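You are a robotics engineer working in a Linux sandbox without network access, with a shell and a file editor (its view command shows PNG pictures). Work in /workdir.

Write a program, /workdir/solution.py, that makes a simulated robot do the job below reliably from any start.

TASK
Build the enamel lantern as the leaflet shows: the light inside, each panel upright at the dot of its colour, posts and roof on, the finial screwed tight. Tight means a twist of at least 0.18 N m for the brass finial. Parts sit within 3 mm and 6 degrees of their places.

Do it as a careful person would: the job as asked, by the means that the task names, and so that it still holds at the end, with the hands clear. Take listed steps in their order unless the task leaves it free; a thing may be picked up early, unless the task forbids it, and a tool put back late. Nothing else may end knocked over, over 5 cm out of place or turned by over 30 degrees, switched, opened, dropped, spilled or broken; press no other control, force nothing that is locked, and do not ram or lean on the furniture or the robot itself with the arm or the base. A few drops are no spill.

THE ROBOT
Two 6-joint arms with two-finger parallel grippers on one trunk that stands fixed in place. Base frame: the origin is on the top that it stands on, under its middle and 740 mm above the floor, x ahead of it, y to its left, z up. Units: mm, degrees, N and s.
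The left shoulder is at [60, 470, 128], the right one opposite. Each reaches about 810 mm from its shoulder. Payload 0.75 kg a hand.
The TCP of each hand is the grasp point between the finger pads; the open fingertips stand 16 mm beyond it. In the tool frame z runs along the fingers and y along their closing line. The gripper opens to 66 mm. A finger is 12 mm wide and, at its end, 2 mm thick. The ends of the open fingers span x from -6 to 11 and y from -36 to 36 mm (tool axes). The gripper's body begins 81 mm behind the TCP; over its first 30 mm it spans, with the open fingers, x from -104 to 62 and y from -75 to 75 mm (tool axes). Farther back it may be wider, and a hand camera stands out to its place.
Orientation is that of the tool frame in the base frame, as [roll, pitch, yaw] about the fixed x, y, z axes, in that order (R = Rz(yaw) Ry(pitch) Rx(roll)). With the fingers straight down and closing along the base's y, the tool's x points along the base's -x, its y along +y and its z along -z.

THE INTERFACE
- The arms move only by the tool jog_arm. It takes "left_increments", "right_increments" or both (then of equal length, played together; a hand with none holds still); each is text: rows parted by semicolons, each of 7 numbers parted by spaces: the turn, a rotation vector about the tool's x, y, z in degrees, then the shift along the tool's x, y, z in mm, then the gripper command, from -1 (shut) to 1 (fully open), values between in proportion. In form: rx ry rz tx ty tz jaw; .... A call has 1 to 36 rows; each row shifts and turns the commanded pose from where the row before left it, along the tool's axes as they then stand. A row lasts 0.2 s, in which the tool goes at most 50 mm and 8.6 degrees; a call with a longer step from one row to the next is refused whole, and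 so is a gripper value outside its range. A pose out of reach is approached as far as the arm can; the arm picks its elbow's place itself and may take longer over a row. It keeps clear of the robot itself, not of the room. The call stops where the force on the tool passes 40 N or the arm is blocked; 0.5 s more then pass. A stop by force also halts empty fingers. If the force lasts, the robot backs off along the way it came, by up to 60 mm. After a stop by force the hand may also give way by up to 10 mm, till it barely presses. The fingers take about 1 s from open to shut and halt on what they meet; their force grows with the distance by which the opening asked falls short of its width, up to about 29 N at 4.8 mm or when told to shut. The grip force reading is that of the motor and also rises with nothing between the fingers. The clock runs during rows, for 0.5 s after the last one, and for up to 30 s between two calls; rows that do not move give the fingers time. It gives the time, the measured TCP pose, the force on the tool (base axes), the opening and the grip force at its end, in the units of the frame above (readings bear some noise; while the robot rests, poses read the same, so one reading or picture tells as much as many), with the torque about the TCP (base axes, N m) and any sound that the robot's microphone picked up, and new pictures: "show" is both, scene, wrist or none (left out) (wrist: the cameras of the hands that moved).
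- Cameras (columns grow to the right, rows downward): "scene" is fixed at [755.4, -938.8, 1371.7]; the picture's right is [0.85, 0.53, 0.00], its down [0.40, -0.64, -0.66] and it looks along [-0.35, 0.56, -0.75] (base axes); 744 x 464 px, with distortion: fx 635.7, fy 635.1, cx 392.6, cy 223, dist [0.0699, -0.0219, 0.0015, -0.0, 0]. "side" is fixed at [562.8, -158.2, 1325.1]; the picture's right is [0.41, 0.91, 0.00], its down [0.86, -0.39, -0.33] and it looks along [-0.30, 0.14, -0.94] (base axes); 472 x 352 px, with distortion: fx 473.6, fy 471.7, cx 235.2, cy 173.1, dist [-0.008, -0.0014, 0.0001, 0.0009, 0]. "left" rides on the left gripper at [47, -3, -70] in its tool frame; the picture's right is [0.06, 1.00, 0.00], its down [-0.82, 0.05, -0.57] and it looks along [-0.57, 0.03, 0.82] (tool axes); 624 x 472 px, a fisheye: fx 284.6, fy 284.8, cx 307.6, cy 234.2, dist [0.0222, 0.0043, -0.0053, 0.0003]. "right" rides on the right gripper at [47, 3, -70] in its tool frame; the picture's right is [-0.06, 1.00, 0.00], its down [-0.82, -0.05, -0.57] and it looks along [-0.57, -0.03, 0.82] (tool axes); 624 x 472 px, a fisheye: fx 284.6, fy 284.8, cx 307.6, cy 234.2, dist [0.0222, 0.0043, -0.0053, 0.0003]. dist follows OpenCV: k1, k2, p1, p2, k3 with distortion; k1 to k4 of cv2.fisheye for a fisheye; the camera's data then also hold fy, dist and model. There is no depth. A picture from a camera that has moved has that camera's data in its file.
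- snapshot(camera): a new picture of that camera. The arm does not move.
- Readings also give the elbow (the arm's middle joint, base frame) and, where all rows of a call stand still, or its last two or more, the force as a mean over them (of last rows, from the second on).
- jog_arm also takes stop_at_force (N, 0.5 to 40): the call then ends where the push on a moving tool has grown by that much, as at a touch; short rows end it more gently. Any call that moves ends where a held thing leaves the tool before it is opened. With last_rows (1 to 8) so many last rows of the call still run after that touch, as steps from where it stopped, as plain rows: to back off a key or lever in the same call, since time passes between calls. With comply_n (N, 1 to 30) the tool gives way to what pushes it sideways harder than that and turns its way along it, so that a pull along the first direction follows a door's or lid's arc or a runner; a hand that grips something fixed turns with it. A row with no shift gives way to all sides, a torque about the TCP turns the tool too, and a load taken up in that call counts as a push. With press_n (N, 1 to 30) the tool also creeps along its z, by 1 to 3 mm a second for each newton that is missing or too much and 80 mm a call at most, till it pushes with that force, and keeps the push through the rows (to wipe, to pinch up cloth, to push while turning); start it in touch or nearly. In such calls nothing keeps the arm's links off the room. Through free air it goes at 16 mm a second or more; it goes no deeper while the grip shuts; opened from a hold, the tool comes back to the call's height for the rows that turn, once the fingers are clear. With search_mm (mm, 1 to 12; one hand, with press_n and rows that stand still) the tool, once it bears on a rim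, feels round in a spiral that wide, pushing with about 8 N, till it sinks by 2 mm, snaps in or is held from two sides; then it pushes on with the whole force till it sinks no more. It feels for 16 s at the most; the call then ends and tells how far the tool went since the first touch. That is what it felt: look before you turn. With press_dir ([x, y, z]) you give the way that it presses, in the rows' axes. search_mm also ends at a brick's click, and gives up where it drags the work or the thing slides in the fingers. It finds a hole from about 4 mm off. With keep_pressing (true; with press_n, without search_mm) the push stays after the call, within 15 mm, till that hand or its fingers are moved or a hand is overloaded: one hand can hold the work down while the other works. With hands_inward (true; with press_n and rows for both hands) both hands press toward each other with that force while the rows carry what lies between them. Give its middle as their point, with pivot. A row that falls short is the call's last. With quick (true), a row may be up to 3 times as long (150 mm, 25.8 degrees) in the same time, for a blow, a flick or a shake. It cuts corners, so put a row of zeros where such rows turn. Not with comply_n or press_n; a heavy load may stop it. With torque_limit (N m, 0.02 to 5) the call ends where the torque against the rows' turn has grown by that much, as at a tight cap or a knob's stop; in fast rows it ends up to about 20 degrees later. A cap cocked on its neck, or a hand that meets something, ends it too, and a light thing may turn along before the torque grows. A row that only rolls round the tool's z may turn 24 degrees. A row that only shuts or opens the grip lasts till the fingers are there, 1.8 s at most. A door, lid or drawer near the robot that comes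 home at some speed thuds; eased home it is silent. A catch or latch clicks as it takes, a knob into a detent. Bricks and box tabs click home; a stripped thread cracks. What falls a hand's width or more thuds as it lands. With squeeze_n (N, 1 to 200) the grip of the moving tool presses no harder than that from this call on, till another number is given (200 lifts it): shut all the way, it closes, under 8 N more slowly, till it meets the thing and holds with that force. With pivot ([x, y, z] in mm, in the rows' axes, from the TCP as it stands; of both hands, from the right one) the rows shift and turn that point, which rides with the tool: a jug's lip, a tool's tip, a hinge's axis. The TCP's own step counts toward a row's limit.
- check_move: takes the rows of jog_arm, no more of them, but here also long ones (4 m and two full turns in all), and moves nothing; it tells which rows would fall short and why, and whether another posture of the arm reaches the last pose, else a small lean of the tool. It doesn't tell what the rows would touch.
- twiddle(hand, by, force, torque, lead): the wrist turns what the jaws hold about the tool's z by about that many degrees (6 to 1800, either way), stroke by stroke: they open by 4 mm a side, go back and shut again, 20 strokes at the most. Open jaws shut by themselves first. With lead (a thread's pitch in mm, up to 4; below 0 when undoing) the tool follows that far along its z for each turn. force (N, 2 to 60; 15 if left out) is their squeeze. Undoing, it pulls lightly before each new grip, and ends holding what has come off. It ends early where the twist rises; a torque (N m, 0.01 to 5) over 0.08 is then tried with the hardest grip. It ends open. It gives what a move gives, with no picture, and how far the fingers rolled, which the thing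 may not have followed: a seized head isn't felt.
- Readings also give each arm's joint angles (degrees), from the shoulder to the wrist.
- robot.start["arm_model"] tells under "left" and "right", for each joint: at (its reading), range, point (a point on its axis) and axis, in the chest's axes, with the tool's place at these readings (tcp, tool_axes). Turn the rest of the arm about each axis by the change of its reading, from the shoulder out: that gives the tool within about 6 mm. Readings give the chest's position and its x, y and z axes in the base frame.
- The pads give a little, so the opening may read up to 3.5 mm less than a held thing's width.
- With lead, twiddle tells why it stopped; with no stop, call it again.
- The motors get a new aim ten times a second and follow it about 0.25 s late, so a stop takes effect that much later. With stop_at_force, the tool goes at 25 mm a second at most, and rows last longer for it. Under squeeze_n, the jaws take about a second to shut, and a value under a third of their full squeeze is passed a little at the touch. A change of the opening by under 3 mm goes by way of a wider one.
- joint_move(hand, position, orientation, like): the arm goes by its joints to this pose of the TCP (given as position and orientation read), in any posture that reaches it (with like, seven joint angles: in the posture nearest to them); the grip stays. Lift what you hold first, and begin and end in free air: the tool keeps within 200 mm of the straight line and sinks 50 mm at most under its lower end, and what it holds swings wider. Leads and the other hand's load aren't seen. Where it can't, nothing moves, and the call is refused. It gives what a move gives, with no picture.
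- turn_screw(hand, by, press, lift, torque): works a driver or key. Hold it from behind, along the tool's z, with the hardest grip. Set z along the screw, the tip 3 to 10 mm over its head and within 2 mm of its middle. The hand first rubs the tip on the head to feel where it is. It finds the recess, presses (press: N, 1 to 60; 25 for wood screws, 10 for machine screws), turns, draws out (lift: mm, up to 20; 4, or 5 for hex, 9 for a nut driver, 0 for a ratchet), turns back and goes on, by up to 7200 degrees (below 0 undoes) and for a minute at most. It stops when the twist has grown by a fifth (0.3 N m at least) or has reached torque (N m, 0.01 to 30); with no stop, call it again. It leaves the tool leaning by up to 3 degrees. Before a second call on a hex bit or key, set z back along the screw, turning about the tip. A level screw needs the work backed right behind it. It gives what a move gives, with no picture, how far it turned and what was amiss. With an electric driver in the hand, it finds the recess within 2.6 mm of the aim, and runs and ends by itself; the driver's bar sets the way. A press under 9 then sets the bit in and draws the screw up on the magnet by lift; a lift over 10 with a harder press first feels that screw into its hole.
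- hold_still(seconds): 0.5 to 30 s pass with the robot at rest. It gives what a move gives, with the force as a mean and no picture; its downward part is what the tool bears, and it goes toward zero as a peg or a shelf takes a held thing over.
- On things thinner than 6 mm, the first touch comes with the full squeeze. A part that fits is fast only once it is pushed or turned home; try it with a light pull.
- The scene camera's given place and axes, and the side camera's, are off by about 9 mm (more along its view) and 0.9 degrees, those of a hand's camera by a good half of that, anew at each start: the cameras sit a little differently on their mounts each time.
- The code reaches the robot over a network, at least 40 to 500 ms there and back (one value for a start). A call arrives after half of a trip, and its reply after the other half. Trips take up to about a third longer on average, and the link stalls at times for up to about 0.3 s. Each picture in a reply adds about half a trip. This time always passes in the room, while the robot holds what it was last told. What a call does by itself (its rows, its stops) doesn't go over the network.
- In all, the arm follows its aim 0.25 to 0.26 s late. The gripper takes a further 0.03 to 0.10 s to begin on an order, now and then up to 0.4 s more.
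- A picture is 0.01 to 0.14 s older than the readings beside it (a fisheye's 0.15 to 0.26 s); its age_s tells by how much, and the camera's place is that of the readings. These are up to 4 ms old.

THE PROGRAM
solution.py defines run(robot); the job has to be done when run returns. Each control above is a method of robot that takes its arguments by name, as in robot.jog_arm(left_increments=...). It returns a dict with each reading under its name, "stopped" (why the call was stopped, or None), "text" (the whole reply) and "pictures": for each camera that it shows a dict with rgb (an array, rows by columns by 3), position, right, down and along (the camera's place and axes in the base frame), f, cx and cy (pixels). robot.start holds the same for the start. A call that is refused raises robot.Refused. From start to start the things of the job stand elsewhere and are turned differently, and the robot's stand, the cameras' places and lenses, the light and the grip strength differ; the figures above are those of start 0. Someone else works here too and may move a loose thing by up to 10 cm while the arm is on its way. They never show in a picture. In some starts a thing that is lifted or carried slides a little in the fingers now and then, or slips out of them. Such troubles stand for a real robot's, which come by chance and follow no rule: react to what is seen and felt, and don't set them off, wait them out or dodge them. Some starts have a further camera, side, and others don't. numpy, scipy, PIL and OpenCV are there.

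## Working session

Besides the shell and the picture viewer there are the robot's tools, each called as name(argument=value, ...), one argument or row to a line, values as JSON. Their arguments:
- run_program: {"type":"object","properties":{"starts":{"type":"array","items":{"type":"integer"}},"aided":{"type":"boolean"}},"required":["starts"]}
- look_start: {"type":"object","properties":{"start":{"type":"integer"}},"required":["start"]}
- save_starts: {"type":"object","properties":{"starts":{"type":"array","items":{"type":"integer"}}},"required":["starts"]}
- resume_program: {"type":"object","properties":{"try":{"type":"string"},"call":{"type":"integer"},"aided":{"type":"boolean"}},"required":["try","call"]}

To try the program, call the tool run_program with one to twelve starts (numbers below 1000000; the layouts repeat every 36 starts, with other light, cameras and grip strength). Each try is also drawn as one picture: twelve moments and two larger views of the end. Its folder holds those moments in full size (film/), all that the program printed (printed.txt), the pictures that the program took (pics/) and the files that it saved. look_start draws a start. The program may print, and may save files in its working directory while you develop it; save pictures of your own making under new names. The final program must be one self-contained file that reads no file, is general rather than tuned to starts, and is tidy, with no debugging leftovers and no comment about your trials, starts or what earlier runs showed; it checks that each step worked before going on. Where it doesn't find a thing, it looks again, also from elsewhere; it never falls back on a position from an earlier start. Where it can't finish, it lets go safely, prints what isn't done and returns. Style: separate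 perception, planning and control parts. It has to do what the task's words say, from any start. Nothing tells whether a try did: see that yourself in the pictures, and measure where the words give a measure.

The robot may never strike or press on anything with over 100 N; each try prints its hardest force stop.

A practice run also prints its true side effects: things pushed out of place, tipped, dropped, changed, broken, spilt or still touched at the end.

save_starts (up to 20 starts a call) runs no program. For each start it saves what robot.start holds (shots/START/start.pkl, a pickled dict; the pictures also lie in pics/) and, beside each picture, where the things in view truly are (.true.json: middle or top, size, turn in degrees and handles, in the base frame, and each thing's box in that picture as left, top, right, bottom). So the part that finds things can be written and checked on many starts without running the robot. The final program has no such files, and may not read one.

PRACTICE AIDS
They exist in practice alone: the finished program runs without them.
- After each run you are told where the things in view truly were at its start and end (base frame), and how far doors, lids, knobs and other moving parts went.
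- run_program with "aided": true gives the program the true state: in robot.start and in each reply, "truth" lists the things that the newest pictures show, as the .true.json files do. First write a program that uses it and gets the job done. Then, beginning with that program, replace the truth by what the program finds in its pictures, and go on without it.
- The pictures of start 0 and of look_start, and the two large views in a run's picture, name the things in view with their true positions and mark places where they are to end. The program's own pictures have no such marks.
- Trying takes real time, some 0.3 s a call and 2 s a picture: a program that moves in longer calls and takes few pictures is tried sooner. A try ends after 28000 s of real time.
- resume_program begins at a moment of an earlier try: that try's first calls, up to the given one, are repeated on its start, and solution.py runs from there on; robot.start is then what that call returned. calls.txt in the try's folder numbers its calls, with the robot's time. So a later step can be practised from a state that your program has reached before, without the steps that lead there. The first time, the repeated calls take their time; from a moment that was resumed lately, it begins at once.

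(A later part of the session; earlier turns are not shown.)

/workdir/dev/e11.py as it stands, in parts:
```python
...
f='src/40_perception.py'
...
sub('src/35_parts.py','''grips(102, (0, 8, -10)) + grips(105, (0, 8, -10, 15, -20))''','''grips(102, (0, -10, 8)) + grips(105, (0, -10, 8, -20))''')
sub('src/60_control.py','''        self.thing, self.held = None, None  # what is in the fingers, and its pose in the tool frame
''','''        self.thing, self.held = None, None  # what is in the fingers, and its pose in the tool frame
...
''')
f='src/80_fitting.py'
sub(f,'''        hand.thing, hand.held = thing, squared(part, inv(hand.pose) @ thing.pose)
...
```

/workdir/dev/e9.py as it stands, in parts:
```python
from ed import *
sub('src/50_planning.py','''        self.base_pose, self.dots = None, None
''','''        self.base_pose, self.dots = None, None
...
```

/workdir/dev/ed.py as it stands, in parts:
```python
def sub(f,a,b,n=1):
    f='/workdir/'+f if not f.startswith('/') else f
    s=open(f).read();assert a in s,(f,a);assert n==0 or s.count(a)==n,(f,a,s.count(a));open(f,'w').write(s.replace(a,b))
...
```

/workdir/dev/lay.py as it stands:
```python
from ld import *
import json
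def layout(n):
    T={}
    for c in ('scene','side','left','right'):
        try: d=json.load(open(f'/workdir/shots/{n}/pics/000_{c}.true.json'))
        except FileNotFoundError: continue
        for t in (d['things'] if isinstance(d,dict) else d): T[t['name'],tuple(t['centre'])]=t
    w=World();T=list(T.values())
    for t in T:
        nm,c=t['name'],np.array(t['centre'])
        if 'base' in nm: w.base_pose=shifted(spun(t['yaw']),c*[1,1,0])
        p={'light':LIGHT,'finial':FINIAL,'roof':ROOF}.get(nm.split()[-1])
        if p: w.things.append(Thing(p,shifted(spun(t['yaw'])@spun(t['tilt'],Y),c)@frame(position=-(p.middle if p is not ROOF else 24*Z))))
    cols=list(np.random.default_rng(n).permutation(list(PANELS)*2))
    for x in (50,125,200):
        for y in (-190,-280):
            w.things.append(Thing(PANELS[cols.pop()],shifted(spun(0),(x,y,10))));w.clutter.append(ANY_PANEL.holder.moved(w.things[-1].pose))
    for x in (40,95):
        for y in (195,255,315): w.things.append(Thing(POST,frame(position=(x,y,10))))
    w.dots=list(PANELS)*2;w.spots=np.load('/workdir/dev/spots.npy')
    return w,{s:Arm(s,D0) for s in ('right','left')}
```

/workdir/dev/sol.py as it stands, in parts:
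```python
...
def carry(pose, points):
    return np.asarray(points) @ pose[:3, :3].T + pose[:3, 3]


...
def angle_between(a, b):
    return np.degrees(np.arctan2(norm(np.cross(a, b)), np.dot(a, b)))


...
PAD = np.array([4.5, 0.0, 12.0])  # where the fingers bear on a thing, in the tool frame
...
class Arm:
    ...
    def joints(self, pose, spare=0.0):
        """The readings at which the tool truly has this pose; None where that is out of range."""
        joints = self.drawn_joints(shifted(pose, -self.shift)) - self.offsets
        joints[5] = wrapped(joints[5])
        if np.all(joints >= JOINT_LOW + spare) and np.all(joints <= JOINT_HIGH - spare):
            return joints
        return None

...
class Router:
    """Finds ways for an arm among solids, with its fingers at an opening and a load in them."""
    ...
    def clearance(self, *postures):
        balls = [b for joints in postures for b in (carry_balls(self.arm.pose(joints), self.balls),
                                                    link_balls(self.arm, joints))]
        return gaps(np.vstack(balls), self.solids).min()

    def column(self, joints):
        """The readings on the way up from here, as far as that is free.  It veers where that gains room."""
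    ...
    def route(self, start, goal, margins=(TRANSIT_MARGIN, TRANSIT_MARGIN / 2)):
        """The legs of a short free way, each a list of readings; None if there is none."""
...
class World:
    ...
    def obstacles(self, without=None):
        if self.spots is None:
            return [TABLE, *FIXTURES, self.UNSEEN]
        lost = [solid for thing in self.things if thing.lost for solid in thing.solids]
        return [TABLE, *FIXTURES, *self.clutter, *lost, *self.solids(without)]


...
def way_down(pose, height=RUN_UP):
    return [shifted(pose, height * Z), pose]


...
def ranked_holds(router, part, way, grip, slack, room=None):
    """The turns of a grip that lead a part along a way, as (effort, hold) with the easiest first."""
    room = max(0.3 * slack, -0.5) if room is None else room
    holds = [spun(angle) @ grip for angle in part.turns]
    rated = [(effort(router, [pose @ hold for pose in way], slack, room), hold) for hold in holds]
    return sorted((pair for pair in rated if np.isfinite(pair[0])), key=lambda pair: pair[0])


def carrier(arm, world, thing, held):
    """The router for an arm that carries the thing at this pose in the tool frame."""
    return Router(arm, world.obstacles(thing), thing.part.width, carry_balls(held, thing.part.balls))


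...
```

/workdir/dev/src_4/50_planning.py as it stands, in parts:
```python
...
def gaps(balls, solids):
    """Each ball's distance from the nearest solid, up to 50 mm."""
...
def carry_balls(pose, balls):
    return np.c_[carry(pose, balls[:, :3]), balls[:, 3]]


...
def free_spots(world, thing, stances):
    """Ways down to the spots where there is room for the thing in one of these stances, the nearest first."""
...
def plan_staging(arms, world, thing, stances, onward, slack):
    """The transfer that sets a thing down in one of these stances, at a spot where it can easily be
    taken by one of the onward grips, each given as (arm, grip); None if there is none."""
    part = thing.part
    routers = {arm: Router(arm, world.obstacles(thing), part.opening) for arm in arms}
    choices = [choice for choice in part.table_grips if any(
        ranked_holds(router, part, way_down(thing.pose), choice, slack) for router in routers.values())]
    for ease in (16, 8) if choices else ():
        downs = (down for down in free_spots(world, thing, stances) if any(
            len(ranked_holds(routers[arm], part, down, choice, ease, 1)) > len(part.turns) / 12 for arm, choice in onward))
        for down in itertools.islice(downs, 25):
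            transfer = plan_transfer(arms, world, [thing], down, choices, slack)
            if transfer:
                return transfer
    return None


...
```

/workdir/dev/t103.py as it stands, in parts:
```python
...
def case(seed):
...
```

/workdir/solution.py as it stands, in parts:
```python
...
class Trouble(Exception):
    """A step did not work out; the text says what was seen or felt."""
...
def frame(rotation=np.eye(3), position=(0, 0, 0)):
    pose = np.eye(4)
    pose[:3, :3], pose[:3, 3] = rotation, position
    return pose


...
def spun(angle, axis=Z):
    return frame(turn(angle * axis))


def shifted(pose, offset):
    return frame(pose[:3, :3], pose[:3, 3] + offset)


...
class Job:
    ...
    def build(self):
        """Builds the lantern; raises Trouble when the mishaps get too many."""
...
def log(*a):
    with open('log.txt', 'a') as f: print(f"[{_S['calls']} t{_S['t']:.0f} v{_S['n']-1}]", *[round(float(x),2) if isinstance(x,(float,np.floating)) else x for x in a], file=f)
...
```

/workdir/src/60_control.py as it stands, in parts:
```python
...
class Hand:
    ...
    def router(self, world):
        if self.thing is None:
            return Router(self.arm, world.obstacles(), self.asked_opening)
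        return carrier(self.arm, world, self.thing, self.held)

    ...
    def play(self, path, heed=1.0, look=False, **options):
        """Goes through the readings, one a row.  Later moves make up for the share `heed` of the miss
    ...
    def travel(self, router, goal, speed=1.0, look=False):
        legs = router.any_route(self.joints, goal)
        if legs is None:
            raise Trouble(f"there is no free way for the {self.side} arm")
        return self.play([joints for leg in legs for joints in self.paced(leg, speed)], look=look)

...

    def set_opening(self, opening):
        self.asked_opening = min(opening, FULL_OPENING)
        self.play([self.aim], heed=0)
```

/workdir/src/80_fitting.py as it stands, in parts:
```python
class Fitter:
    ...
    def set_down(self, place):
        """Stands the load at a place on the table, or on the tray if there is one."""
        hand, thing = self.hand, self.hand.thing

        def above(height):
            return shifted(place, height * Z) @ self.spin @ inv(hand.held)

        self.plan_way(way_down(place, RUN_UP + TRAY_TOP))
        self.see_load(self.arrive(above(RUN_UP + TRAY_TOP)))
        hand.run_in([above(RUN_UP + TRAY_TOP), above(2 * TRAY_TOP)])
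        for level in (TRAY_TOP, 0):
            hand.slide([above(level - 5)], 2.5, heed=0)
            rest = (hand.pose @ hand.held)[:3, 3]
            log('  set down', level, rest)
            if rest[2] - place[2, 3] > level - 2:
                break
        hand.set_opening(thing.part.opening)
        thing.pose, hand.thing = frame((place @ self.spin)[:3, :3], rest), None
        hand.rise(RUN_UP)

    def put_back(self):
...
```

```bash
cd /workdir/dev; cat > t104.py <<'E'
import sys;sys.argv=['',sys.argv[1],sys.argv[2]]
from t103 import *
n,w,A,t,way=case(int(sys.argv[2]));part=t.part
for a in A.values():
    for k,ch in enumerate(part.table_grips):
        for c,h in ranked_holds(Router(a,w.obstacles(t),part.opening),part,way_down(t.pose),ch,2)[:2]:
            q=a.joints(way_down(t.pose)[0]@h);r=carrier(a,w,t,inv(h));col=r.column(q)
            print(a.side,k,round(angle_between(h[:3,2],-Z)),carry(h,PAD).round(),round(c,1),'in',bool(Router(a,w.obstacles(),part.opening).route(a.rest,q)),'col',len(col),[round(r.clearance(j)) for j in col[::3]])
E
python3 t104.py post 7; echo; python3 t104.py post 13; echo; python3 t104.py post 1
```

```text
right 11 90 [ 0. -0. 20.] 2.3 in True col 25 [5, 17, 22, 22, 18, 18, 17, 16, 17]
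right 14 90 [ 0.  0. 20.] 2.3 in True col 25 [8, 21, 21, 22, 24, 22, 22, 25, 23]
left 11 90 [ 0. -0. 20.] 1.8 in True col 25 [14, 32, 33, 33, 33, 33, 33, 33, 33]
left 14 90 [ 0.  0. 20.] 1.9 in True col 25 [8, 27, 37, 39, 50, 50, 50, 50, 50]
left 21 110 [ 0.  0. 52.] 2.4 in True col 25 [13, 24, 24, 24, 24, 24, 24, 24, 24]
left 24 110 [ 0.  0. 52.] 2.5 in True col 25 [9, 23, 33, 33, 33, 33, 33, 33, 33]

left 11 90 [ 0. -0. 20.] 1.9 in True col 25 [7, 31, 47, 50, 50, 50, 50, 50, 50]
left 21 110 [ 0.  0. 52.] 2.4 in True col 25 [9, 28, 44, 50, 50, 50, 50, 50, 50]
left 23 110 [ 0.  0. 20.] 2.4 in True col 25 [28, 44, 49, 50, 50, 50, 50, 50, 50]
left 24 110 [ 0.  0. 52.] 3.0 in True col 25 [2, 27, 44, 50, 50, 50, 50, 50, 50]
left 26 110 [ 0.  0. 20.] 2.5 in True col 25 [28, 40, 49, 50, 50, 50, 50, 50, 50]
left 27 130 [ 0.  0. 52.] 3.0 in True col 25 [28, 38, 45, 50, 50, 50, 50, 50, 50]
left 28 130 [ 0.  0. 85.] 3.0 in True col 25 [7, 17, 40, 50, 50, 50, 50, 50, 50]
left 30 130 [ 0.  0. 52.] 3.3 in True col 25 [28, 35, 45, 50, 50, 50, 50, 50, 50]
left 31 130 [ 0.  0. 85.] 3.9 in True col 25 [1, 18, 40, 50, 50, 50, 50, 50, 50]
left 32 130 [ 0.  0. 20.] 3.3 in True col 25 [28, 49, 49, 50, 50, 50, 50, 50, 50]
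```

```bash
cd /workdir/dev; cat > e13.py <<'E'
from ed import *
sub('src/50_planning.py','''    for ease in (16, 8) if choices else ():
        downs = (down for down in free_spots(world, thing, stances) if any(
            len(ranked_holds(routers[arm], part, down, choice, ease, 1)) > len(part.turns) / 12 for arm, choice in onward))
''','''    for ease, few in ((16, len(part.turns) / 12), (8, 0)) if choices else ():
        downs = (down for down in free_spots(world, thing, stances) if any(
            len(ranked_holds(routers[arm], part, down, choice, ease, 1)) > few for arm, choice in onward))
''')
sub('src/80_fitting.py','''                break
        hand.set_opening(thing.part.opening)
        thing.pose, hand.thing = frame((place @ self.spin)[:3, :3], rest), None
''','''                break
        hand.pause()
        hand.set_opening(thing.part.opening)
        thing.pose, hand.thing = frame((place @ self.spin)[:3, :3], rest), None
''')
sub('src/60_control.py','''    def set_opening(self, opening):''','''    def pause(self):
        """Lets the arm come to rest."""
        self.play([self.aim] * 5, heed=0)

    def set_opening(self, opening):''')
E
python3 e13.py; cat > x9.py <<'E'
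DROPS = dict(n=4, seed=0)
def resumed(job):
    rng = np.random.default_rng(DROPS['seed']); f = job.fitter; lead = f.lead_in; done = set()
    def lead_in(seat):
        hand = f.hand; t = hand.thing; w = job.world
        key = tuple(seat[:3, 3].round())
        if key in done or len(done) >= DROPS['n']: return lead(seat)
        done.add(key); b = w.base_pose[:3, 3]; src = t.pose[:3, 3] * [1, 1, 0]
        for _ in range(500):
            p = src + (b - src) * rng.random() + rng.normal(0, 60, 3) * [1, 1, 0]
            pose = shifted(spun(rng.uniform(0, 360)) @ spun(rng.choice([-7, 7]), Y), p + 22 * Z)
            q = hand.arm.joints(pose @ inv(hand.held), 3)
            if p[0] < 250 and q is not None and gaps(carry_balls(pose, t.part.balls), w.obstacles(t)[1:]).min() > 30 and hand.router(w).route(hand.joints, q): break
        hand.travel(hand.router(w), q); t.pose = hand.pose @ hand.held; log('DROP', t, p)
        hand.set_opening(66); hand.pause(); hand.asked_opening = 0; hand.opening = 0
        hand.thing.lost, hand.thing = True, None; hand.asked_opening = 66
        raise Trouble('dropped')
    f.lead_in = lead_in; put = f.put_home
    def put_home():
        put()
        if len(done) >= DROPS['n']: raise SystemExit
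    f.put_home = put_home
    job.MISHAPS = 40
    try: job.build()
    except SystemExit: log('ALL DONE')
E
cd ..; grep MARK runs/038_start145/log.txt | head -12 | tr '\n' ' '; python3 build.py dev x9 "RESUME='038_start145:$(grep MARK runs/038_start145/log.txt | sed -n 2p | sed -E 's/\[([0-9]+).*/\1/')'" "DROPS=dict(n=6,seed=1)"; tail -3 solution.py; cd dev;  export OMP_NUM_THREADS=1 OPENBLAS_NUM_THREADS=1; python3 t103.py post 7 8 & python3 t103.py post 13 14; wait
```

```text
[26 t95 v25] MARK [44 t177 v35] MARK [56 t222 v41] MARK [71 t291 v51] MARK [82 t329 v57] MARK [95 t383 v65] MARK [106 t422 v71] MARK [119 t476 v79] MARK [163 t622 v103] MARK [175 t670 v110] MARK [188 t724 v118] MARK [204 t799 v129] MARK 2551 lines
RESUME='038_start145:44'

DROPS=dict(n=6,seed=1)
7 34 [105. 104.   8.] 10 gap 10 base 121 48 L90* L70* L25
13 32 [201. 111.   8.] -150 gap 22 base 131 58 L90* L45
```

```bash
cd /workdir; ls; wc -l src/*.py; cat dev/x9.py; ls runs | tail -15
```

```text
build.py
dev
pics
runs
shots
solution.py
src
start0
summ.py
summ2.py
   157 src/10_geometry.py
   124 src/20_robot.py
   131 src/30_kit.py
   299 src/35_parts.py
   571 src/40_perception.py
   417 src/50_planning.py
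   173 src/60_control.py
   242 src/70_survey.py
   302 src/80_fitting.py
   167 src/90_job.py
  2583 total
DROPS = dict(n=4, seed=0)
def resumed(job):
    rng = np.random.default_rng(DROPS['seed']); f = job.fitter; lead = f.lead_in; done = set()
    def lead_in(seat):
        hand = f.hand; t = hand.thing; w = job.world
        key = tuple(seat[:3, 3].round())
        if key in done or len(done) >= DROPS['n']: return lead(seat)
        done.add(key); b = w.base_pose[:3, 3]; src = t.pose[:3, 3] * [1, 1, 0]
        for _ in range(500):
            p = src + (b - src) * rng.random() + rng.normal(0, 60, 3) * [1, 1, 0]
            pose = shifted(spun(rng.uniform(0, 360)) @ spun(rng.choice([-7, 7]), Y), p + 22 * Z)
            q = hand.arm.joints(pose @ inv(hand.held), 3)
            if p[0] < 250 and q is not None and gaps(carry_balls(pose, t.part.balls), w.obstacles(t)[1:]).min() > 30 and hand.router(w).route(hand.joints, q): break
        hand.travel(hand.router(w), q); t.pose = hand.pose @ hand.held; log('DROP', t, p)
        hand.set_opening(66); hand.pause(); hand.asked_opening = 0; hand.opening = 0
        hand.thing.lost, hand.thing = True, None; hand.asked_opening = 66
        raise Trouble('dropped')
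    f.lead_in = lead_in; put = f.put_home
    def put_home():
        put()
        if len(done) >= DROPS['n']: raise SystemExit
    f.put_home = put_home
    job.MISHAPS = 40
    try: job.build()
    except SystemExit: log('ALL DONE')
038_start144
038_start145
038_start146
038_start147
038_start148
038_start149
038_start150
038_start151
038_start152
038_start153
038_start154
038_start155
039_start144
040_start144
041_start144
```

resume_program(
  try="038_start145",
  call=44,
  aided=true,
)

```text
start 145: the program ran to its end; ended at 733 s after 150 calls; force stops 0; side effects: lantern finial on the floor; lantern panel3 is still touched; picture: runs/042_start145/film.png
truly, at the start (base frame, mm): lantern base middle [225.0, 24.0, 94.0], turned -98.0 degrees; blue crane panel middle [200.0, -280.0, 67.0], turned 90.0 degrees; teal pine panel middle [125.0, -190.0, 67.0], turned 90.0 degrees; yellow blossom panel middle [50.0, -280.0, 67.0], turned 90.0 degrees; blue crane panel middle [50.0, -190.0, 67.0], turned 90.0 degrees; teal pine panel middle [200.0, -190.0, 67.0], turned 90.0 degrees; yellow blossom panel middle [125.0, -280.0, 67.0], turned 90.0 degrees; red lantern post middle [95.0, 195.0, 63.0], turned 90.0 degrees; red lantern post middle [95.0, 255.0, 63.0], turned 90.0 degrees; red lantern post middle [95.0, 315.0, 63.0], turned 90.0 degrees; red lantern post middle [40.0, 195.0, 63.0], turned 90.0 degrees; red lantern post middle [40.0, 255.0, 63.0], turned 90.0 degrees; red lantern post middle [40.0, 315.0, 63.0], turned 90.0 degrees; cream ring light middle [312.0, -346.0, 23.0], turned -167.0 degrees; green lantern roof middle [240.0, 300.0, 34.0], turned 18.0 degrees; brass finial middle [344.0, -209.0, 13.0], turned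 -92.0 degrees
truly, at the end (base frame, mm): lantern base middle [225.0, 24.0, 94.0], turned -98.0 degrees; blue crane panel middle [204.0, 76.0, 75.0], turned -158.0 degrees; teal pine panel middle [282.0, 16.0, 75.0], turned 82.0 degrees; yellow blossom panel middle [264.0, 74.0, 75.0], turned -38.0 degrees; blue crane panel middle [0.0, -90.0, 28.0], turned -2.0 degrees; teal pine panel middle [277.0, -86.0, 3.0], turned 133.0 degrees; yellow blossom panel middle [126.0, -43.0, 3.0], turned 29.0 degrees; red lantern post middle [95.0, 195.0, 63.0], turned 90.0 degrees; red lantern post middle [95.0, 255.0, 63.0], turned 90.0 degrees; red lantern post middle [95.0, 315.0, 63.0], turned 90.0 degrees; red lantern post middle [40.0, 195.0, 63.0], turned 90.0 degrees; red lantern post middle [40.0, 255.0, 63.0], turned 90.0 degrees; red lantern post middle [40.0, 315.0, 63.0], turned 90.0 degrees; cream ring light middle [225.0, 24.0, 37.0], turned 67.0 degrees; green lantern roof middle [240.0, 300.0, 34.0], turned 18.0 degrees; brass finial middle [579.0, -600.0, -726.0], turned 98.0 degrees
Trying again: dropped.
Trying again: dropped.
Trying again: dropped.
Trying again: the teal panel is not where it was.
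Trying again: the teal panel is not where it was.
Trying again: dropped.
Trying again: the teal panel cannot be brought to its place from where it is.
```

```bash
cd /workdir; cat runs/042_start145/printed.txt | cut -c1-230 | tail -150
```

```text
Trying again: dropped.
Trying again: dropped.
Trying again: dropped.
Trying again: the teal panel is not where it was.
Trying again: the teal panel is not where it was.
Trying again: dropped.
Trying again: the teal panel cannot be brought to its place from where it is.
```

View /workdir/runs/042_start145/film.png

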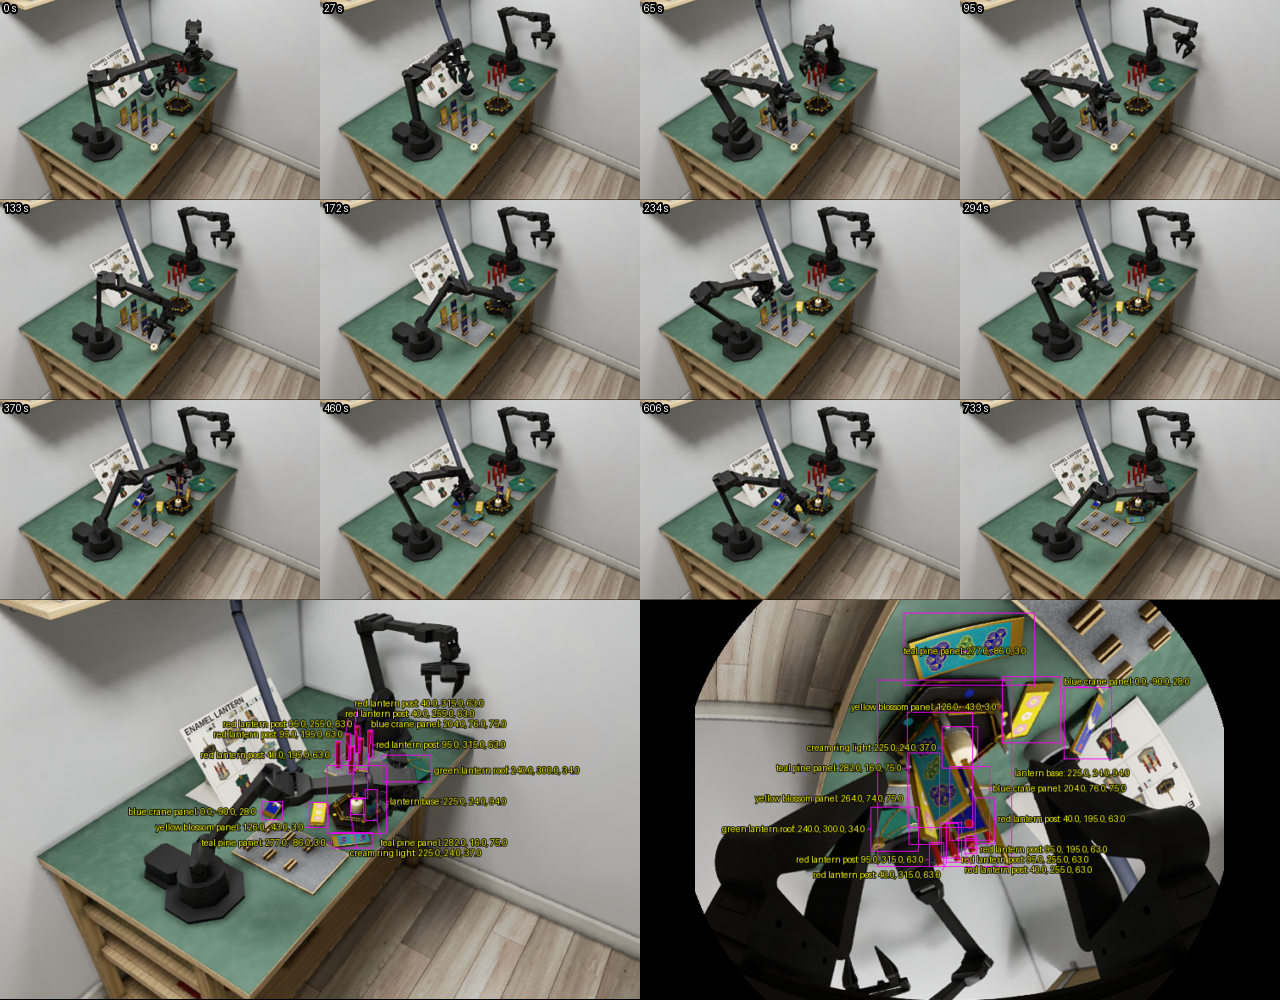

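```bash
cd /workdir; cat src/90_job.py src/80_fitting.py
```

```text
# ----------------------------------------------------------------------------------------------
# The job
# ----------------------------------------------------------------------------------------------

class Job:
    """Does what is to be done next by the state of the world, so that it goes on from any mishap."""
    MISHAPS_IN_A_ROW, MISHAPS = 5, 20

    def __init__(self, robot):
        self.hands = {side: Hand(robot, side) for side in ("right", "left")}
        self.arms = {side: hand.arm for side, hand in self.hands.items()}
        for hand in self.hands.values():
            calibrate_mount(hand.arm, [hand.view()])
        self.world = World()
        self.surveyor = Surveyor(self.hands, self.world)
        self.fitter = Fitter(self.surveyor)
        self.steps, self.twist, self.checked = None, None, False
        self.mishaps = 0  # since the last step that worked

    def fetch(self, part, way):
        """Gets a part of this kind into a hand that can lead it along the way."""
        world, surveyor, fitter = self.world, self.surveyor, self.fitter
        if part in (LIGHT, FINIAL) and world.loose(part)[0].home is None:
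            surveyor.locate(world.loose(part)[0])
        for _ in range(3):
            plan = plan_fetch(self.arms.values(), world, world.loose(part), way)
            surveyor.use(plan.side)
            if part in (LIGHT, ROOF) and plan.way is way:  # once in the hand, these hide the rod
                surveyor.see_lantern(fitter.arrive(way[2] @ plan.spin @ plan.hold))
            fitter.pick(plan.thing, plan.hold)
            fitter.spin = plan.spin
            if plan.way is way:
                return
            log('staging', plan.side, plan.way[-1][:3, 3], angle_between(plan.hold[:3, 2], -Z))
            fitter.set_down(plan.way[-1])
        raise Trouble(f"the {part.name} cannot be brought to its place")

    def install(self, part, seat):
        if self.surveyor.hand.thing is None:
            if part is ROOF or part is POST and not self.world.fitted(Post):
                self.set_upright()
            self.fetch(part, way_in(part, self.world.base_pose @ seat))
        self.fitter.lead_in(seat)
        self.fitter.put_home()

    def set_upright(self):
        """Straightens the panels that lean in their slots, till none does."""
        for _ in range(7):
            leaning = self.surveyor.audit()
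            if not leaning:
                return
            for panel in leaning:
                self.fitter.straighten(panel)
        raise Trouble("a panel does not stay upright")

    def fault(self):
        """Looks the roofed lantern over and tells what is wrong with it, if anything."""
        leaning, roof = self.surveyor.audit_roofed(), self.world.roof
        if leaning:
            return f"a {leaning[0]} leans under the roof"
        if norm(roof.seat[:3, 3] - ROOF.SEAT * Z) > 3 or abs(wrapped(bearing(roof.seat[:3, 0]), 60)) > 5:
            return "the roof does not sit in its place"
        return None

    def check_roof(self):
        """Takes the roof off again if anything is wrong under it."""
        fault = self.fault()
        if fault:
            roof = self.world.roof
            way = way_down(roof.home, RUN_UP + TRAY_TOP)
            plan = plan_transfer(self.arms.values(), self.world, [roof], way, ROOF.grips, 2)
            if plan is not None:
                self.surveyor.use(plan.side)
                self.fitter.pick(roof, plan.hold)
            raise Trouble(fault)
        self.checked = True

    def screw(self):
        """Screws the finial tight with the hand that is over it, else with one that reaches it."""
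        finial, = self.world.fitted(Finial)
        way = way_down(finial.pose, FINIAL.run_up)
        if norm((self.surveyor.hand.pose - way[0] @ FINIAL.grips[0])[:3, 3]) > 15:
            side, hold = plan_approach(self.surveyor.arms(), self.world, finial, way, [(0, FINIAL.grips[0])], FULL_OPENING)
            self.surveyor.use(side).asked_opening = FULL_OPENING
            self.surveyor.see_lantern(self.fitter.arrive(way[0] @ hold))
        self.twist = Screwer(self.surveyor, finial).screw()

    def recover(self):
        """Gets clear after a mishap and finds out where things are now."""
        world, surveyor, hand = self.world, self.surveyor, self.surveyor.hand
        self.fitter.back_off()
        if hand.thing is not None and (self.mishaps > 2 or hand.thing.part is ROOF):
            self.fitter.put_back()
        surveyor.find_lantern()
        for thing in [thing for thing in world.things if thing.lost]:
            surveyor.locate(thing)
            for part, seat in self.steps:
                off = inv(world.base_pose @ seat) @ thing.pose
                if part is thing.part and world.is_open(part, seat) and norm(off[:3, 3]) < 4 and off[2, 2] > 0.98:
                    thing.seat = nearest_turn(seat, seat @ off, part.turns[1])

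    def open_steps(self):
        return [(part, seat) for part, seat in self.steps if self.world.is_open(part, seat)]

    def advance(self):
        """Does the next step."""
        if self.steps is None:
            self.surveyor.calibrate()
            self.surveyor.take_stock()
            self.steps = leaflet_steps(self.world, self.arms)
            return
        mark(self)
        if self.mishaps:
            self.recover()
        if self.world.roof and not self.checked:
            self.check_roof()
        elif self.open_steps():
            self.install(*self.open_steps()[0])
        else:
            self.screw()

    def build(self):
        """Builds the lantern; raises Trouble when the mishaps get too many."""
        spare = self.MISHAPS
        while self.twist is None:
            try:
                self.advance()
                self.mishaps = 0
            except Trouble as trouble:
                log('MISHAP', trouble)
                self.mishaps, spare = self.mishaps + 1, spare - 1
                if self.mishaps >= self.MISHAPS_IN_A_ROW or not spare:
                    raise
                print(f"Trying again: {trouble}.")
        mark(self)
        fault = self.fault()
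        if fault:
            raise Trouble(fault)

    def clear_away(self):
        """Puts back what is still in the hand and takes the hand out of the way."""
        hand = self.surveyor.hand
        if self.steps is not None:
            self.fitter.back_off()
        if hand.thing is not None:
            self.fitter.put_back()
        self.surveyor.park()

    def left_undone(self):
        if self.steps is None:
            return ["all of it"]
        return [f"fitting a {part.name}" for part, _ in self.open_steps()] + ["tightening the finial"] * (not self.twist)


def run(robot):
    job = Job(robot)
    try:
        job.build()
        print(f"The lantern is built; its finial took a twist of {job.twist:.2f} N m.")
    except Trouble as trouble:
        print(f"The lantern is not finished: {trouble}.  Not done: {', '.join(job.left_undone()) or 'mending that'}.")
    try:
        job.clear_away()
    except Trouble as trouble:
        print(f"The hand could not be taken clear: {trouble}.")


class Fitter:
    """Moves parts with the hand that is at work: into its fingers, and from there to the table or to their seats."""
    # Where a part is aimed, about its seat, till it goes in.
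    PROBES = [0 * X, 0 * X, *(r * heading(a + 30 * r) for r in (1.8, 3.6) for a in (0, 180, 60, 240, 120, 300))]

    def __init__(self, surveyor):
        self.surveyor, self.world = surveyor, surveyor.world
        self.seat, self.spin = None, np.eye(4)  # where the load is to go, and its turn about its axis there

    @property
    def hand(self):
        return self.surveyor.hand

    def arrive(self, pose):
        return self.hand.arrive(self.hand.router(self.world), pose)

    def sight(self, thing, view):
        """Finds a thing anew from above, just before it is taken."""
        part = thing.part
        if thing.pose[2, 2] > 0.99:
            spread, pivot = np.minimum(part.slop, (2, 2, 5, 4, 4, 2)), None
        else:
            spread, pivot = (1.5, 1.5, 3, 4, 4, 1.5), frame(position=thing.middle)
        seen = track(part, thing.pose, view, spread, pivot, self.world.solids(thing))
        note('pick', view, part, seen.pose)
        log('pick', thing, seen.colours, seen.outline, twist(inv(thing.pose) @ seen.pose))
        if seen.outline < 0.15 or seen.outline < 0.38 and seen.colours < max(0.15, 0.6 - seen.outline):
            thing.seat, thing.lost = None, True
            raise Trouble(f"the {thing} is not where it was")
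        thing.pose = seen.pose

    def pick(self, thing, hold):
        """Takes the thing by this hold and lifts it."""
        hand, part = self.hand, thing.part
        hand.asked_opening = part.opening
        self.sight(thing, self.arrive(way_down(thing.pose @ hold)[0]))
        for heed in (1, 0.5, 0.5, 0.5):
            hand.run_in(way_down(thing.pose @ hold), heed=heed)
            miss = inv(thing.pose @ hold) @ hand.pose
            log('  at grasp', twist(miss))
            if norm(miss[:3, 3] / part.leeway) < 1:
                break
        hand.set_opening(0)
        hand.thing, hand.held, hand.imprint = thing, squared(part, inv(hand.pose) @ thing.pose), None
        if not hand.loaded:
            hand.set_opening(part.opening)
            raise Trouble(f"the {thing} is not in the fingers")
        if thing.seat is None:
            thing.home, height = thing.pose, RUN_UP
        else:
            thing.seat, height = None, part.entry + part.run_up
        self.see_load(hand.rise(height, look=True))

    def see_load(self, view, hemmed_in=False):
        """Finds how the load lies in the hand; it may have slid.  Hemmed in by other parts it is
        easily mistaken, so there only a plain sight counts for that."""
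        hand, thing, part = self.hand, self.hand.thing, self.hand.thing.part
        if not hand.loaded:
            raise Trouble(f"the {thing} is not in the fingers")
        pads, blockers = view.tool @ frame(position=PAD), self.world.solids(thing)
        seen, slid = (track(part, view.tool @ hand.held, view, give, pads, blockers, hand.imprint)
                      for give in (part.give, np.maximum(part.give, (0, 5, 0, 5, 0, 7))))
        if slid.outline > max(seen.outline + 0.15, 0.5 * hemmed_in):
            log('  wider', seen.colours, seen.outline, slid.colours, slid.outline, twist(inv(seen.pose) @ slid.pose))
            seen = slid
        note('held', view, part, seen.pose)
        log('  held', hand.opening, seen.colours, seen.outline, (inv(view.tool) @ seen.pose)[:3, 3], twist(inv(view.tool @ hand.held) @ seen.pose)[[0, 1, 5]])
        if max(seen.colours, seen.outline) < 0.15:
            raise Trouble(f"the {thing} does not lie in the hand as it should")
        hand.held, thing.pose = inv(view.tool) @ seen.pose, seen.pose
        if hand.imprint is None and isinstance(part, Panel):
            hand.imprint, = imprints(part, seen.pose[None], view)

    def plan_way(self, way):
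        hand = self.hand
        spin = plan_delivery(hand.arm, self.world, hand.thing, hand.held, hand.joints, way, self.spin)
        if spin is None:
            raise Trouble(f"the {hand.thing} cannot be brought there as it is held")
        self.spin = spin

    def set_down(self, place):
        """Stands the load at a place on the table, or on the tray if there is one."""
        hand, thing = self.hand, self.hand.thing

        def above(height):
            return shifted(place, height * Z) @ self.spin @ inv(hand.held)

        self.plan_way(way_down(place, RUN_UP + TRAY_TOP))
        self.see_load(self.arrive(above(RUN_UP + TRAY_TOP)))
        hand.run_in([above(RUN_UP + TRAY_TOP), above(2 * TRAY_TOP)])
        for level in (TRAY_TOP, 0):
            hand.slide([above(level - 5)], 2.5, heed=0)
            rest = (hand.pose @ hand.held)[:3, 3]
            log('  set down', level, rest)
            if rest[2] - place[2, 3] > level - 2:
                break
        hand.pause()
        hand.set_opening(thing.part.opening)
        thing.pose, hand.thing = frame((place @ self.spin)[:3, :3], rest), None
        hand.rise(RUN_UP)

    def put_back(self):
        """Sets the load down at a free spot, else where it came from."""
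        hand, thing = self.hand, self.hand.thing
        ways = itertools.islice(free_spots(self.world, thing, [np.eye(4)]), 0 if thing.part is ROOF else 30)
        self.set_down(next((way[-1] for way in ways
                            if plan_delivery(hand.arm, self.world, thing, hand.held, hand.joints, way, self.spin)
                            is not None), thing.home))

    def over_seat(self, offset):
        """The tool's pose that puts the load at this offset from its seat."""
        return self.world.base_pose @ self.seat @ frame(position=offset) @ self.spin @ inv(self.hand.held)

    def placement(self):
        """The load's pose in the frame of its seat."""
        return inv(self.world.base_pose @ self.seat) @ self.hand.pose @ self.hand.held

    def offset(self):
        return self.placement()[:3, 3]

    def see_both(self, view, hemmed_in=True):
        """Finds the load and the lantern in one view, unless the load hides it."""
        self.see_load(view, hemmed_in)
        if self.hand.thing.part is not ROOF:
            self.surveyor.see_lantern(view)
        log('   seen', self.offset())

    def take_aim(self, aim):
        """Runs in toward the seat till the load hovers over this point of it, or as near as a few
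        runs bring it.  A part that has to pass between others tries that out beside them first."""
        part = self.hand.thing.part
        for count, aside in enumerate([part.aside / 2] * bool(part.aside) + [0] * 5):
            offsets = [pose[:3, 3] for pose in way_in(part, frame(position=aim + aside * X))[:3]]
            self.see_both(self.hand.run_in([self.over_seat(offset) for offset in offsets],
                                           heed=0.5 if count else 1, look=True))
            if not aside and norm((self.offset() - offsets[-1]) * [1, 1, 0.3]) < 1 + 0.15 * count:
                return

    def lead_in(self, seat):
        """Carries the load to its seat in the base and starts it in."""
        hand, part = self.hand, self.hand.thing.part
        self.seat, way = seat, way_in(part, self.world.base_pose @ seat)
        self.plan_way(way)
        log(' insert', hand.thing, hand.side, hand.reach(self.over_seat((0, 0, 0))), angle_between(hand.held[:3, 2], -Z))
        view = hand.travel(hand.router(self.world), hand.reach(way[0] @ self.spin @ inv(hand.held)), look=True)
        self.see_both(view, hemmed_in=False)
        ahead = unit((inv(way[0]) @ hand.pose)[:3, 0] * [-1, -1, 0])
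        for aim in self.PROBES:
            self.take_aim(aim + part.beyond * ahead)
            hand.sink(self.offset()[2] - part.entry + 8, 2.5)
            log('   tried', self.offset(), hand.reply[hand.side + '_force'])
            depth = part.entry - self.offset()[2]
            if depth > part.bite:
                return
            hand.sink(-18, 4)
            if depth < -2 * HOVER:
                break  # it has met something above its seat's rim
        raise Trouble(f"the {hand.thing} does not go in")

    def put_home(self):
        """Lowers the load that is started in, lets go of it and checks that it sits there."""
        hand, world, thing, part = self.hand, self.world, self.hand.thing, self.hand.thing.part
        x, y, _ = self.offset() / 2
        for again in (0, 1, 1):
            heights = [self.offset()[2] + 4] * 2 * again + [part.release]
            self.see_both(hand.slide([self.over_seat((x, y, z)) for z in heights], 4, heed=0, look=True))
            log('   home', self.offset(), hand.reply[hand.side + '_force'], bearing((inv(self.spin) @ self.placement())[:3, 0]))
            stuck = self.offset()[2] > max(part.release, 0) + part.short
            turned = part is ROOF and abs(bearing((inv(self.spin) @ self.placement())[:3, 0])) > 2.2
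            if not stuck and not turned:
                break
        if stuck:
            hand.rise(part.entry + part.run_up - self.offset()[2])
            raise Trouble(f"the {thing} does not go all the way in")
        hand.set_opening(part.width + 5)
        world.set_seat(thing, world.base_pose @ self.seat @ self.spin)
        hand.thing = None
        view = hand.rise(part.run_up, look=True)
        if part is not ROOF:
            self.surveyor.see_lantern(view)
        seen = track(part, thing.pose, view, [2, 4, 2, 1, 1, 4], thing.pose, world.thing_solids(thing))
        note('done', view, part, seen.pose)
        log('  RELEASED', seen.colours, seen.outline, twist(inv(thing.pose) @ seen.pose))
        if max(seen.colours, seen.outline) > 0.15 and -4.5 < seen.pose[2, 3] - thing.pose[2, 3] < 6:
            return
        if isinstance(part, (Panel, Post)):  # these are hard to make out from straight above
            self.surveyor.audit()
        else:
            thing.seat, thing.lost = None, True
            raise Trouble(f"the {thing} does not sit in its place")

    def straighten(self, panel):
        """Brings a leaning panel upright between the fingers, which stop just short of gripping it."""
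        side, hold = plan_approach(self.surveyor.arms(), self.world, panel, way_down(panel.pose), Panel.STRADDLES,
                                   Panel.STRADDLE)
        hand = self.surveyor.use(side)
        hand.asked_opening = Panel.STRADDLE
        self.surveyor.see_lantern(self.arrive(way_down(panel.pose @ hold)[0]))
        hand.run_in(way_down(panel.pose @ hold))
        for gap in (8, 11.5, 15, 24):
            hand.set_opening(gap + 10 * abs(hold[2, 1]))
        hand.rise(RUN_UP)

    def back_off(self):
        """Gets the hand clear after a mishap; a load that has left the fingers counts as lost."""
        hand = self.hand
        hand.imprint = None
        if hand.thing is not None and not hand.loaded:
            hand.thing.lost, hand.thing = True, None
        elif hand.thing is None and hand.asked_opening == 0:
            hand.set_opening(hand.opening + 8)
        if hand.router(self.world).clearance(hand.joints) < TRANSIT_MARGIN or any(t.lost for t in self.world.things):
            hand.rise(2 * RUN_UP)


class Screwer:
    """Turns the finial, which sits on the start of its thread, down and tight."""
    SEATED = ROOF.SEAT + ROOF.height + 5.5  # below this height the finial may be on the roof
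    TIGHT, ENOUGH = 0.27, 0.2  # the twist aimed at, and the least that is accepted, in N m
    # Where its foot is held in the tool frame, and how far off it may be.  A deep grip slips later.
    SHALLOW, DEEP = ((2.5, 0, 20), (1.5, 1.5, 1.7)), ((2.5, 0, 18.6), (1.7, 1.8, 1.2))

    def __init__(self, surveyor, finial):
        self.surveyor, self.world, self.hand, self.finial = surveyor, surveyor.world, surveyor.hand, finial
        self.first, self.last = wrist_range(self.hand.arm, self.grip(self.SHALLOW[0]))
        self.frictions = []  # the wrist's own, felt while it turns back

    def grip(self, foot):
        """The tool's pose that has the finial's foot at this point, with the hand turned as it is."""
        rotation = tool_rotation(bearing(-self.hand.arm.pose(self.hand.aim)[:3, 0]))
        return frame(rotation, self.finial.pose[:3, 3] - rotation @ foot)

    def regrip(self, foot, leeway):
        """Opens, turns back and grips the finial anew; returns where it lies in the tool frame."""
        hand, finial = self.hand, self.finial
        hand.set_opening(FINIAL.opening)
        angle = self.first - hand.wrist
        hand.roll(angle, 20)
        if angle < -8:
            self.frictions.append(-hand.twisting)
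        turned = self.grip(foot)[:3, :3]
        for heed in (1, 0.6, 0.5, 0.5, 0.5, 0.5, 0.5):
            view = hand.run_in(way_down(frame(turned, finial.pose[:3, 3] - turned @ foot), 12), heed=heed, look=True)
            self.surveyor.see_lantern(view)
            seen = track(FINIAL, finial.pose, view, (0.2, 0.2, 0.2, 2, 2, 1))
            place = (inv(view.tool) @ seen.pose)[:3, 3]
            note('screw', view, FINIAL, seen.pose)
            log('  regrip', seen.outline, place, (inv(self.world.base_pose) @ seen.pose)[:3, 3])
            if seen.outline < 0.35:
                raise Trouble("the finial is not where it was")
            self.world.set_seat(finial, seen.pose)
            if norm((place - foot) / leeway) < 1:
                hand.set_opening(0)
                if abs(hand.opening - FINIAL.width + 1) > 2:
                    raise Trouble("the finial is not in the fingers")
                return place * [1, 0, 1]
        raise Trouble("the fingers do not get round the finial")

    def run_down(self):
        """Turns stroke by stroke till the finial meets the roof."""
        hand, finial = self.hand, self.finial
        stroke = self.last - self.first
        lead = FINIAL.PITCH * stroke / 360
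        for _ in range(int(12 / lead)):
            about = self.regrip(*self.SHALLOW)
            push = 3 * (finial.seat[2, 3] > FINIAL.THREAD_START - 1.5)
            try:
                hand.roll(self.last - hand.wrist, 8, about, lead + push, torque_limit=0.13)
                self.world.set_seat(finial, shifted(finial.pose, -lead * Z))
                log('  stroke', hand.twisting, finial.seat[2, 3])
            except Stop as stop:
                if "torque" not in str(stop):
                    raise
                if finial.seat[2, 3] < self.SEATED:
                    return
        raise Trouble("the finial does not go down its thread")

    def tighten(self):
        """Turns in small steps and feels the twist after each; returns the most that it held twice running."""
        hand, best = self.hand, 0
        for grip_place in (self.SHALLOW, self.DEEP, self.DEEP, self.DEEP):
            about, twists = self.regrip(*grip_place), [0]
            friction = np.clip(np.median(self.frictions or [0.15]), 0.07, 0.2)
            for _ in range(10):
                hand.roll(5, 2, about)
                twists.append(hand.twisting - friction)
                best = max(best, np.mean(twists[-2:]))
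                log('  twist', twists[-1], friction, hand.opening, hand.reply.get('heard'))
                if best >= self.TIGHT:
                    return best
        return best

    def screw(self):
        self.run_down()
        reached = self.tighten()
        self.hand.set_opening(FINIAL.opening)
        self.hand.rise(2 * FINIAL.run_up)
        if reached < self.ENOUGH:
            raise Trouble(f"the finial takes a twist of only {reached:.2f} N m")
        return reached
```

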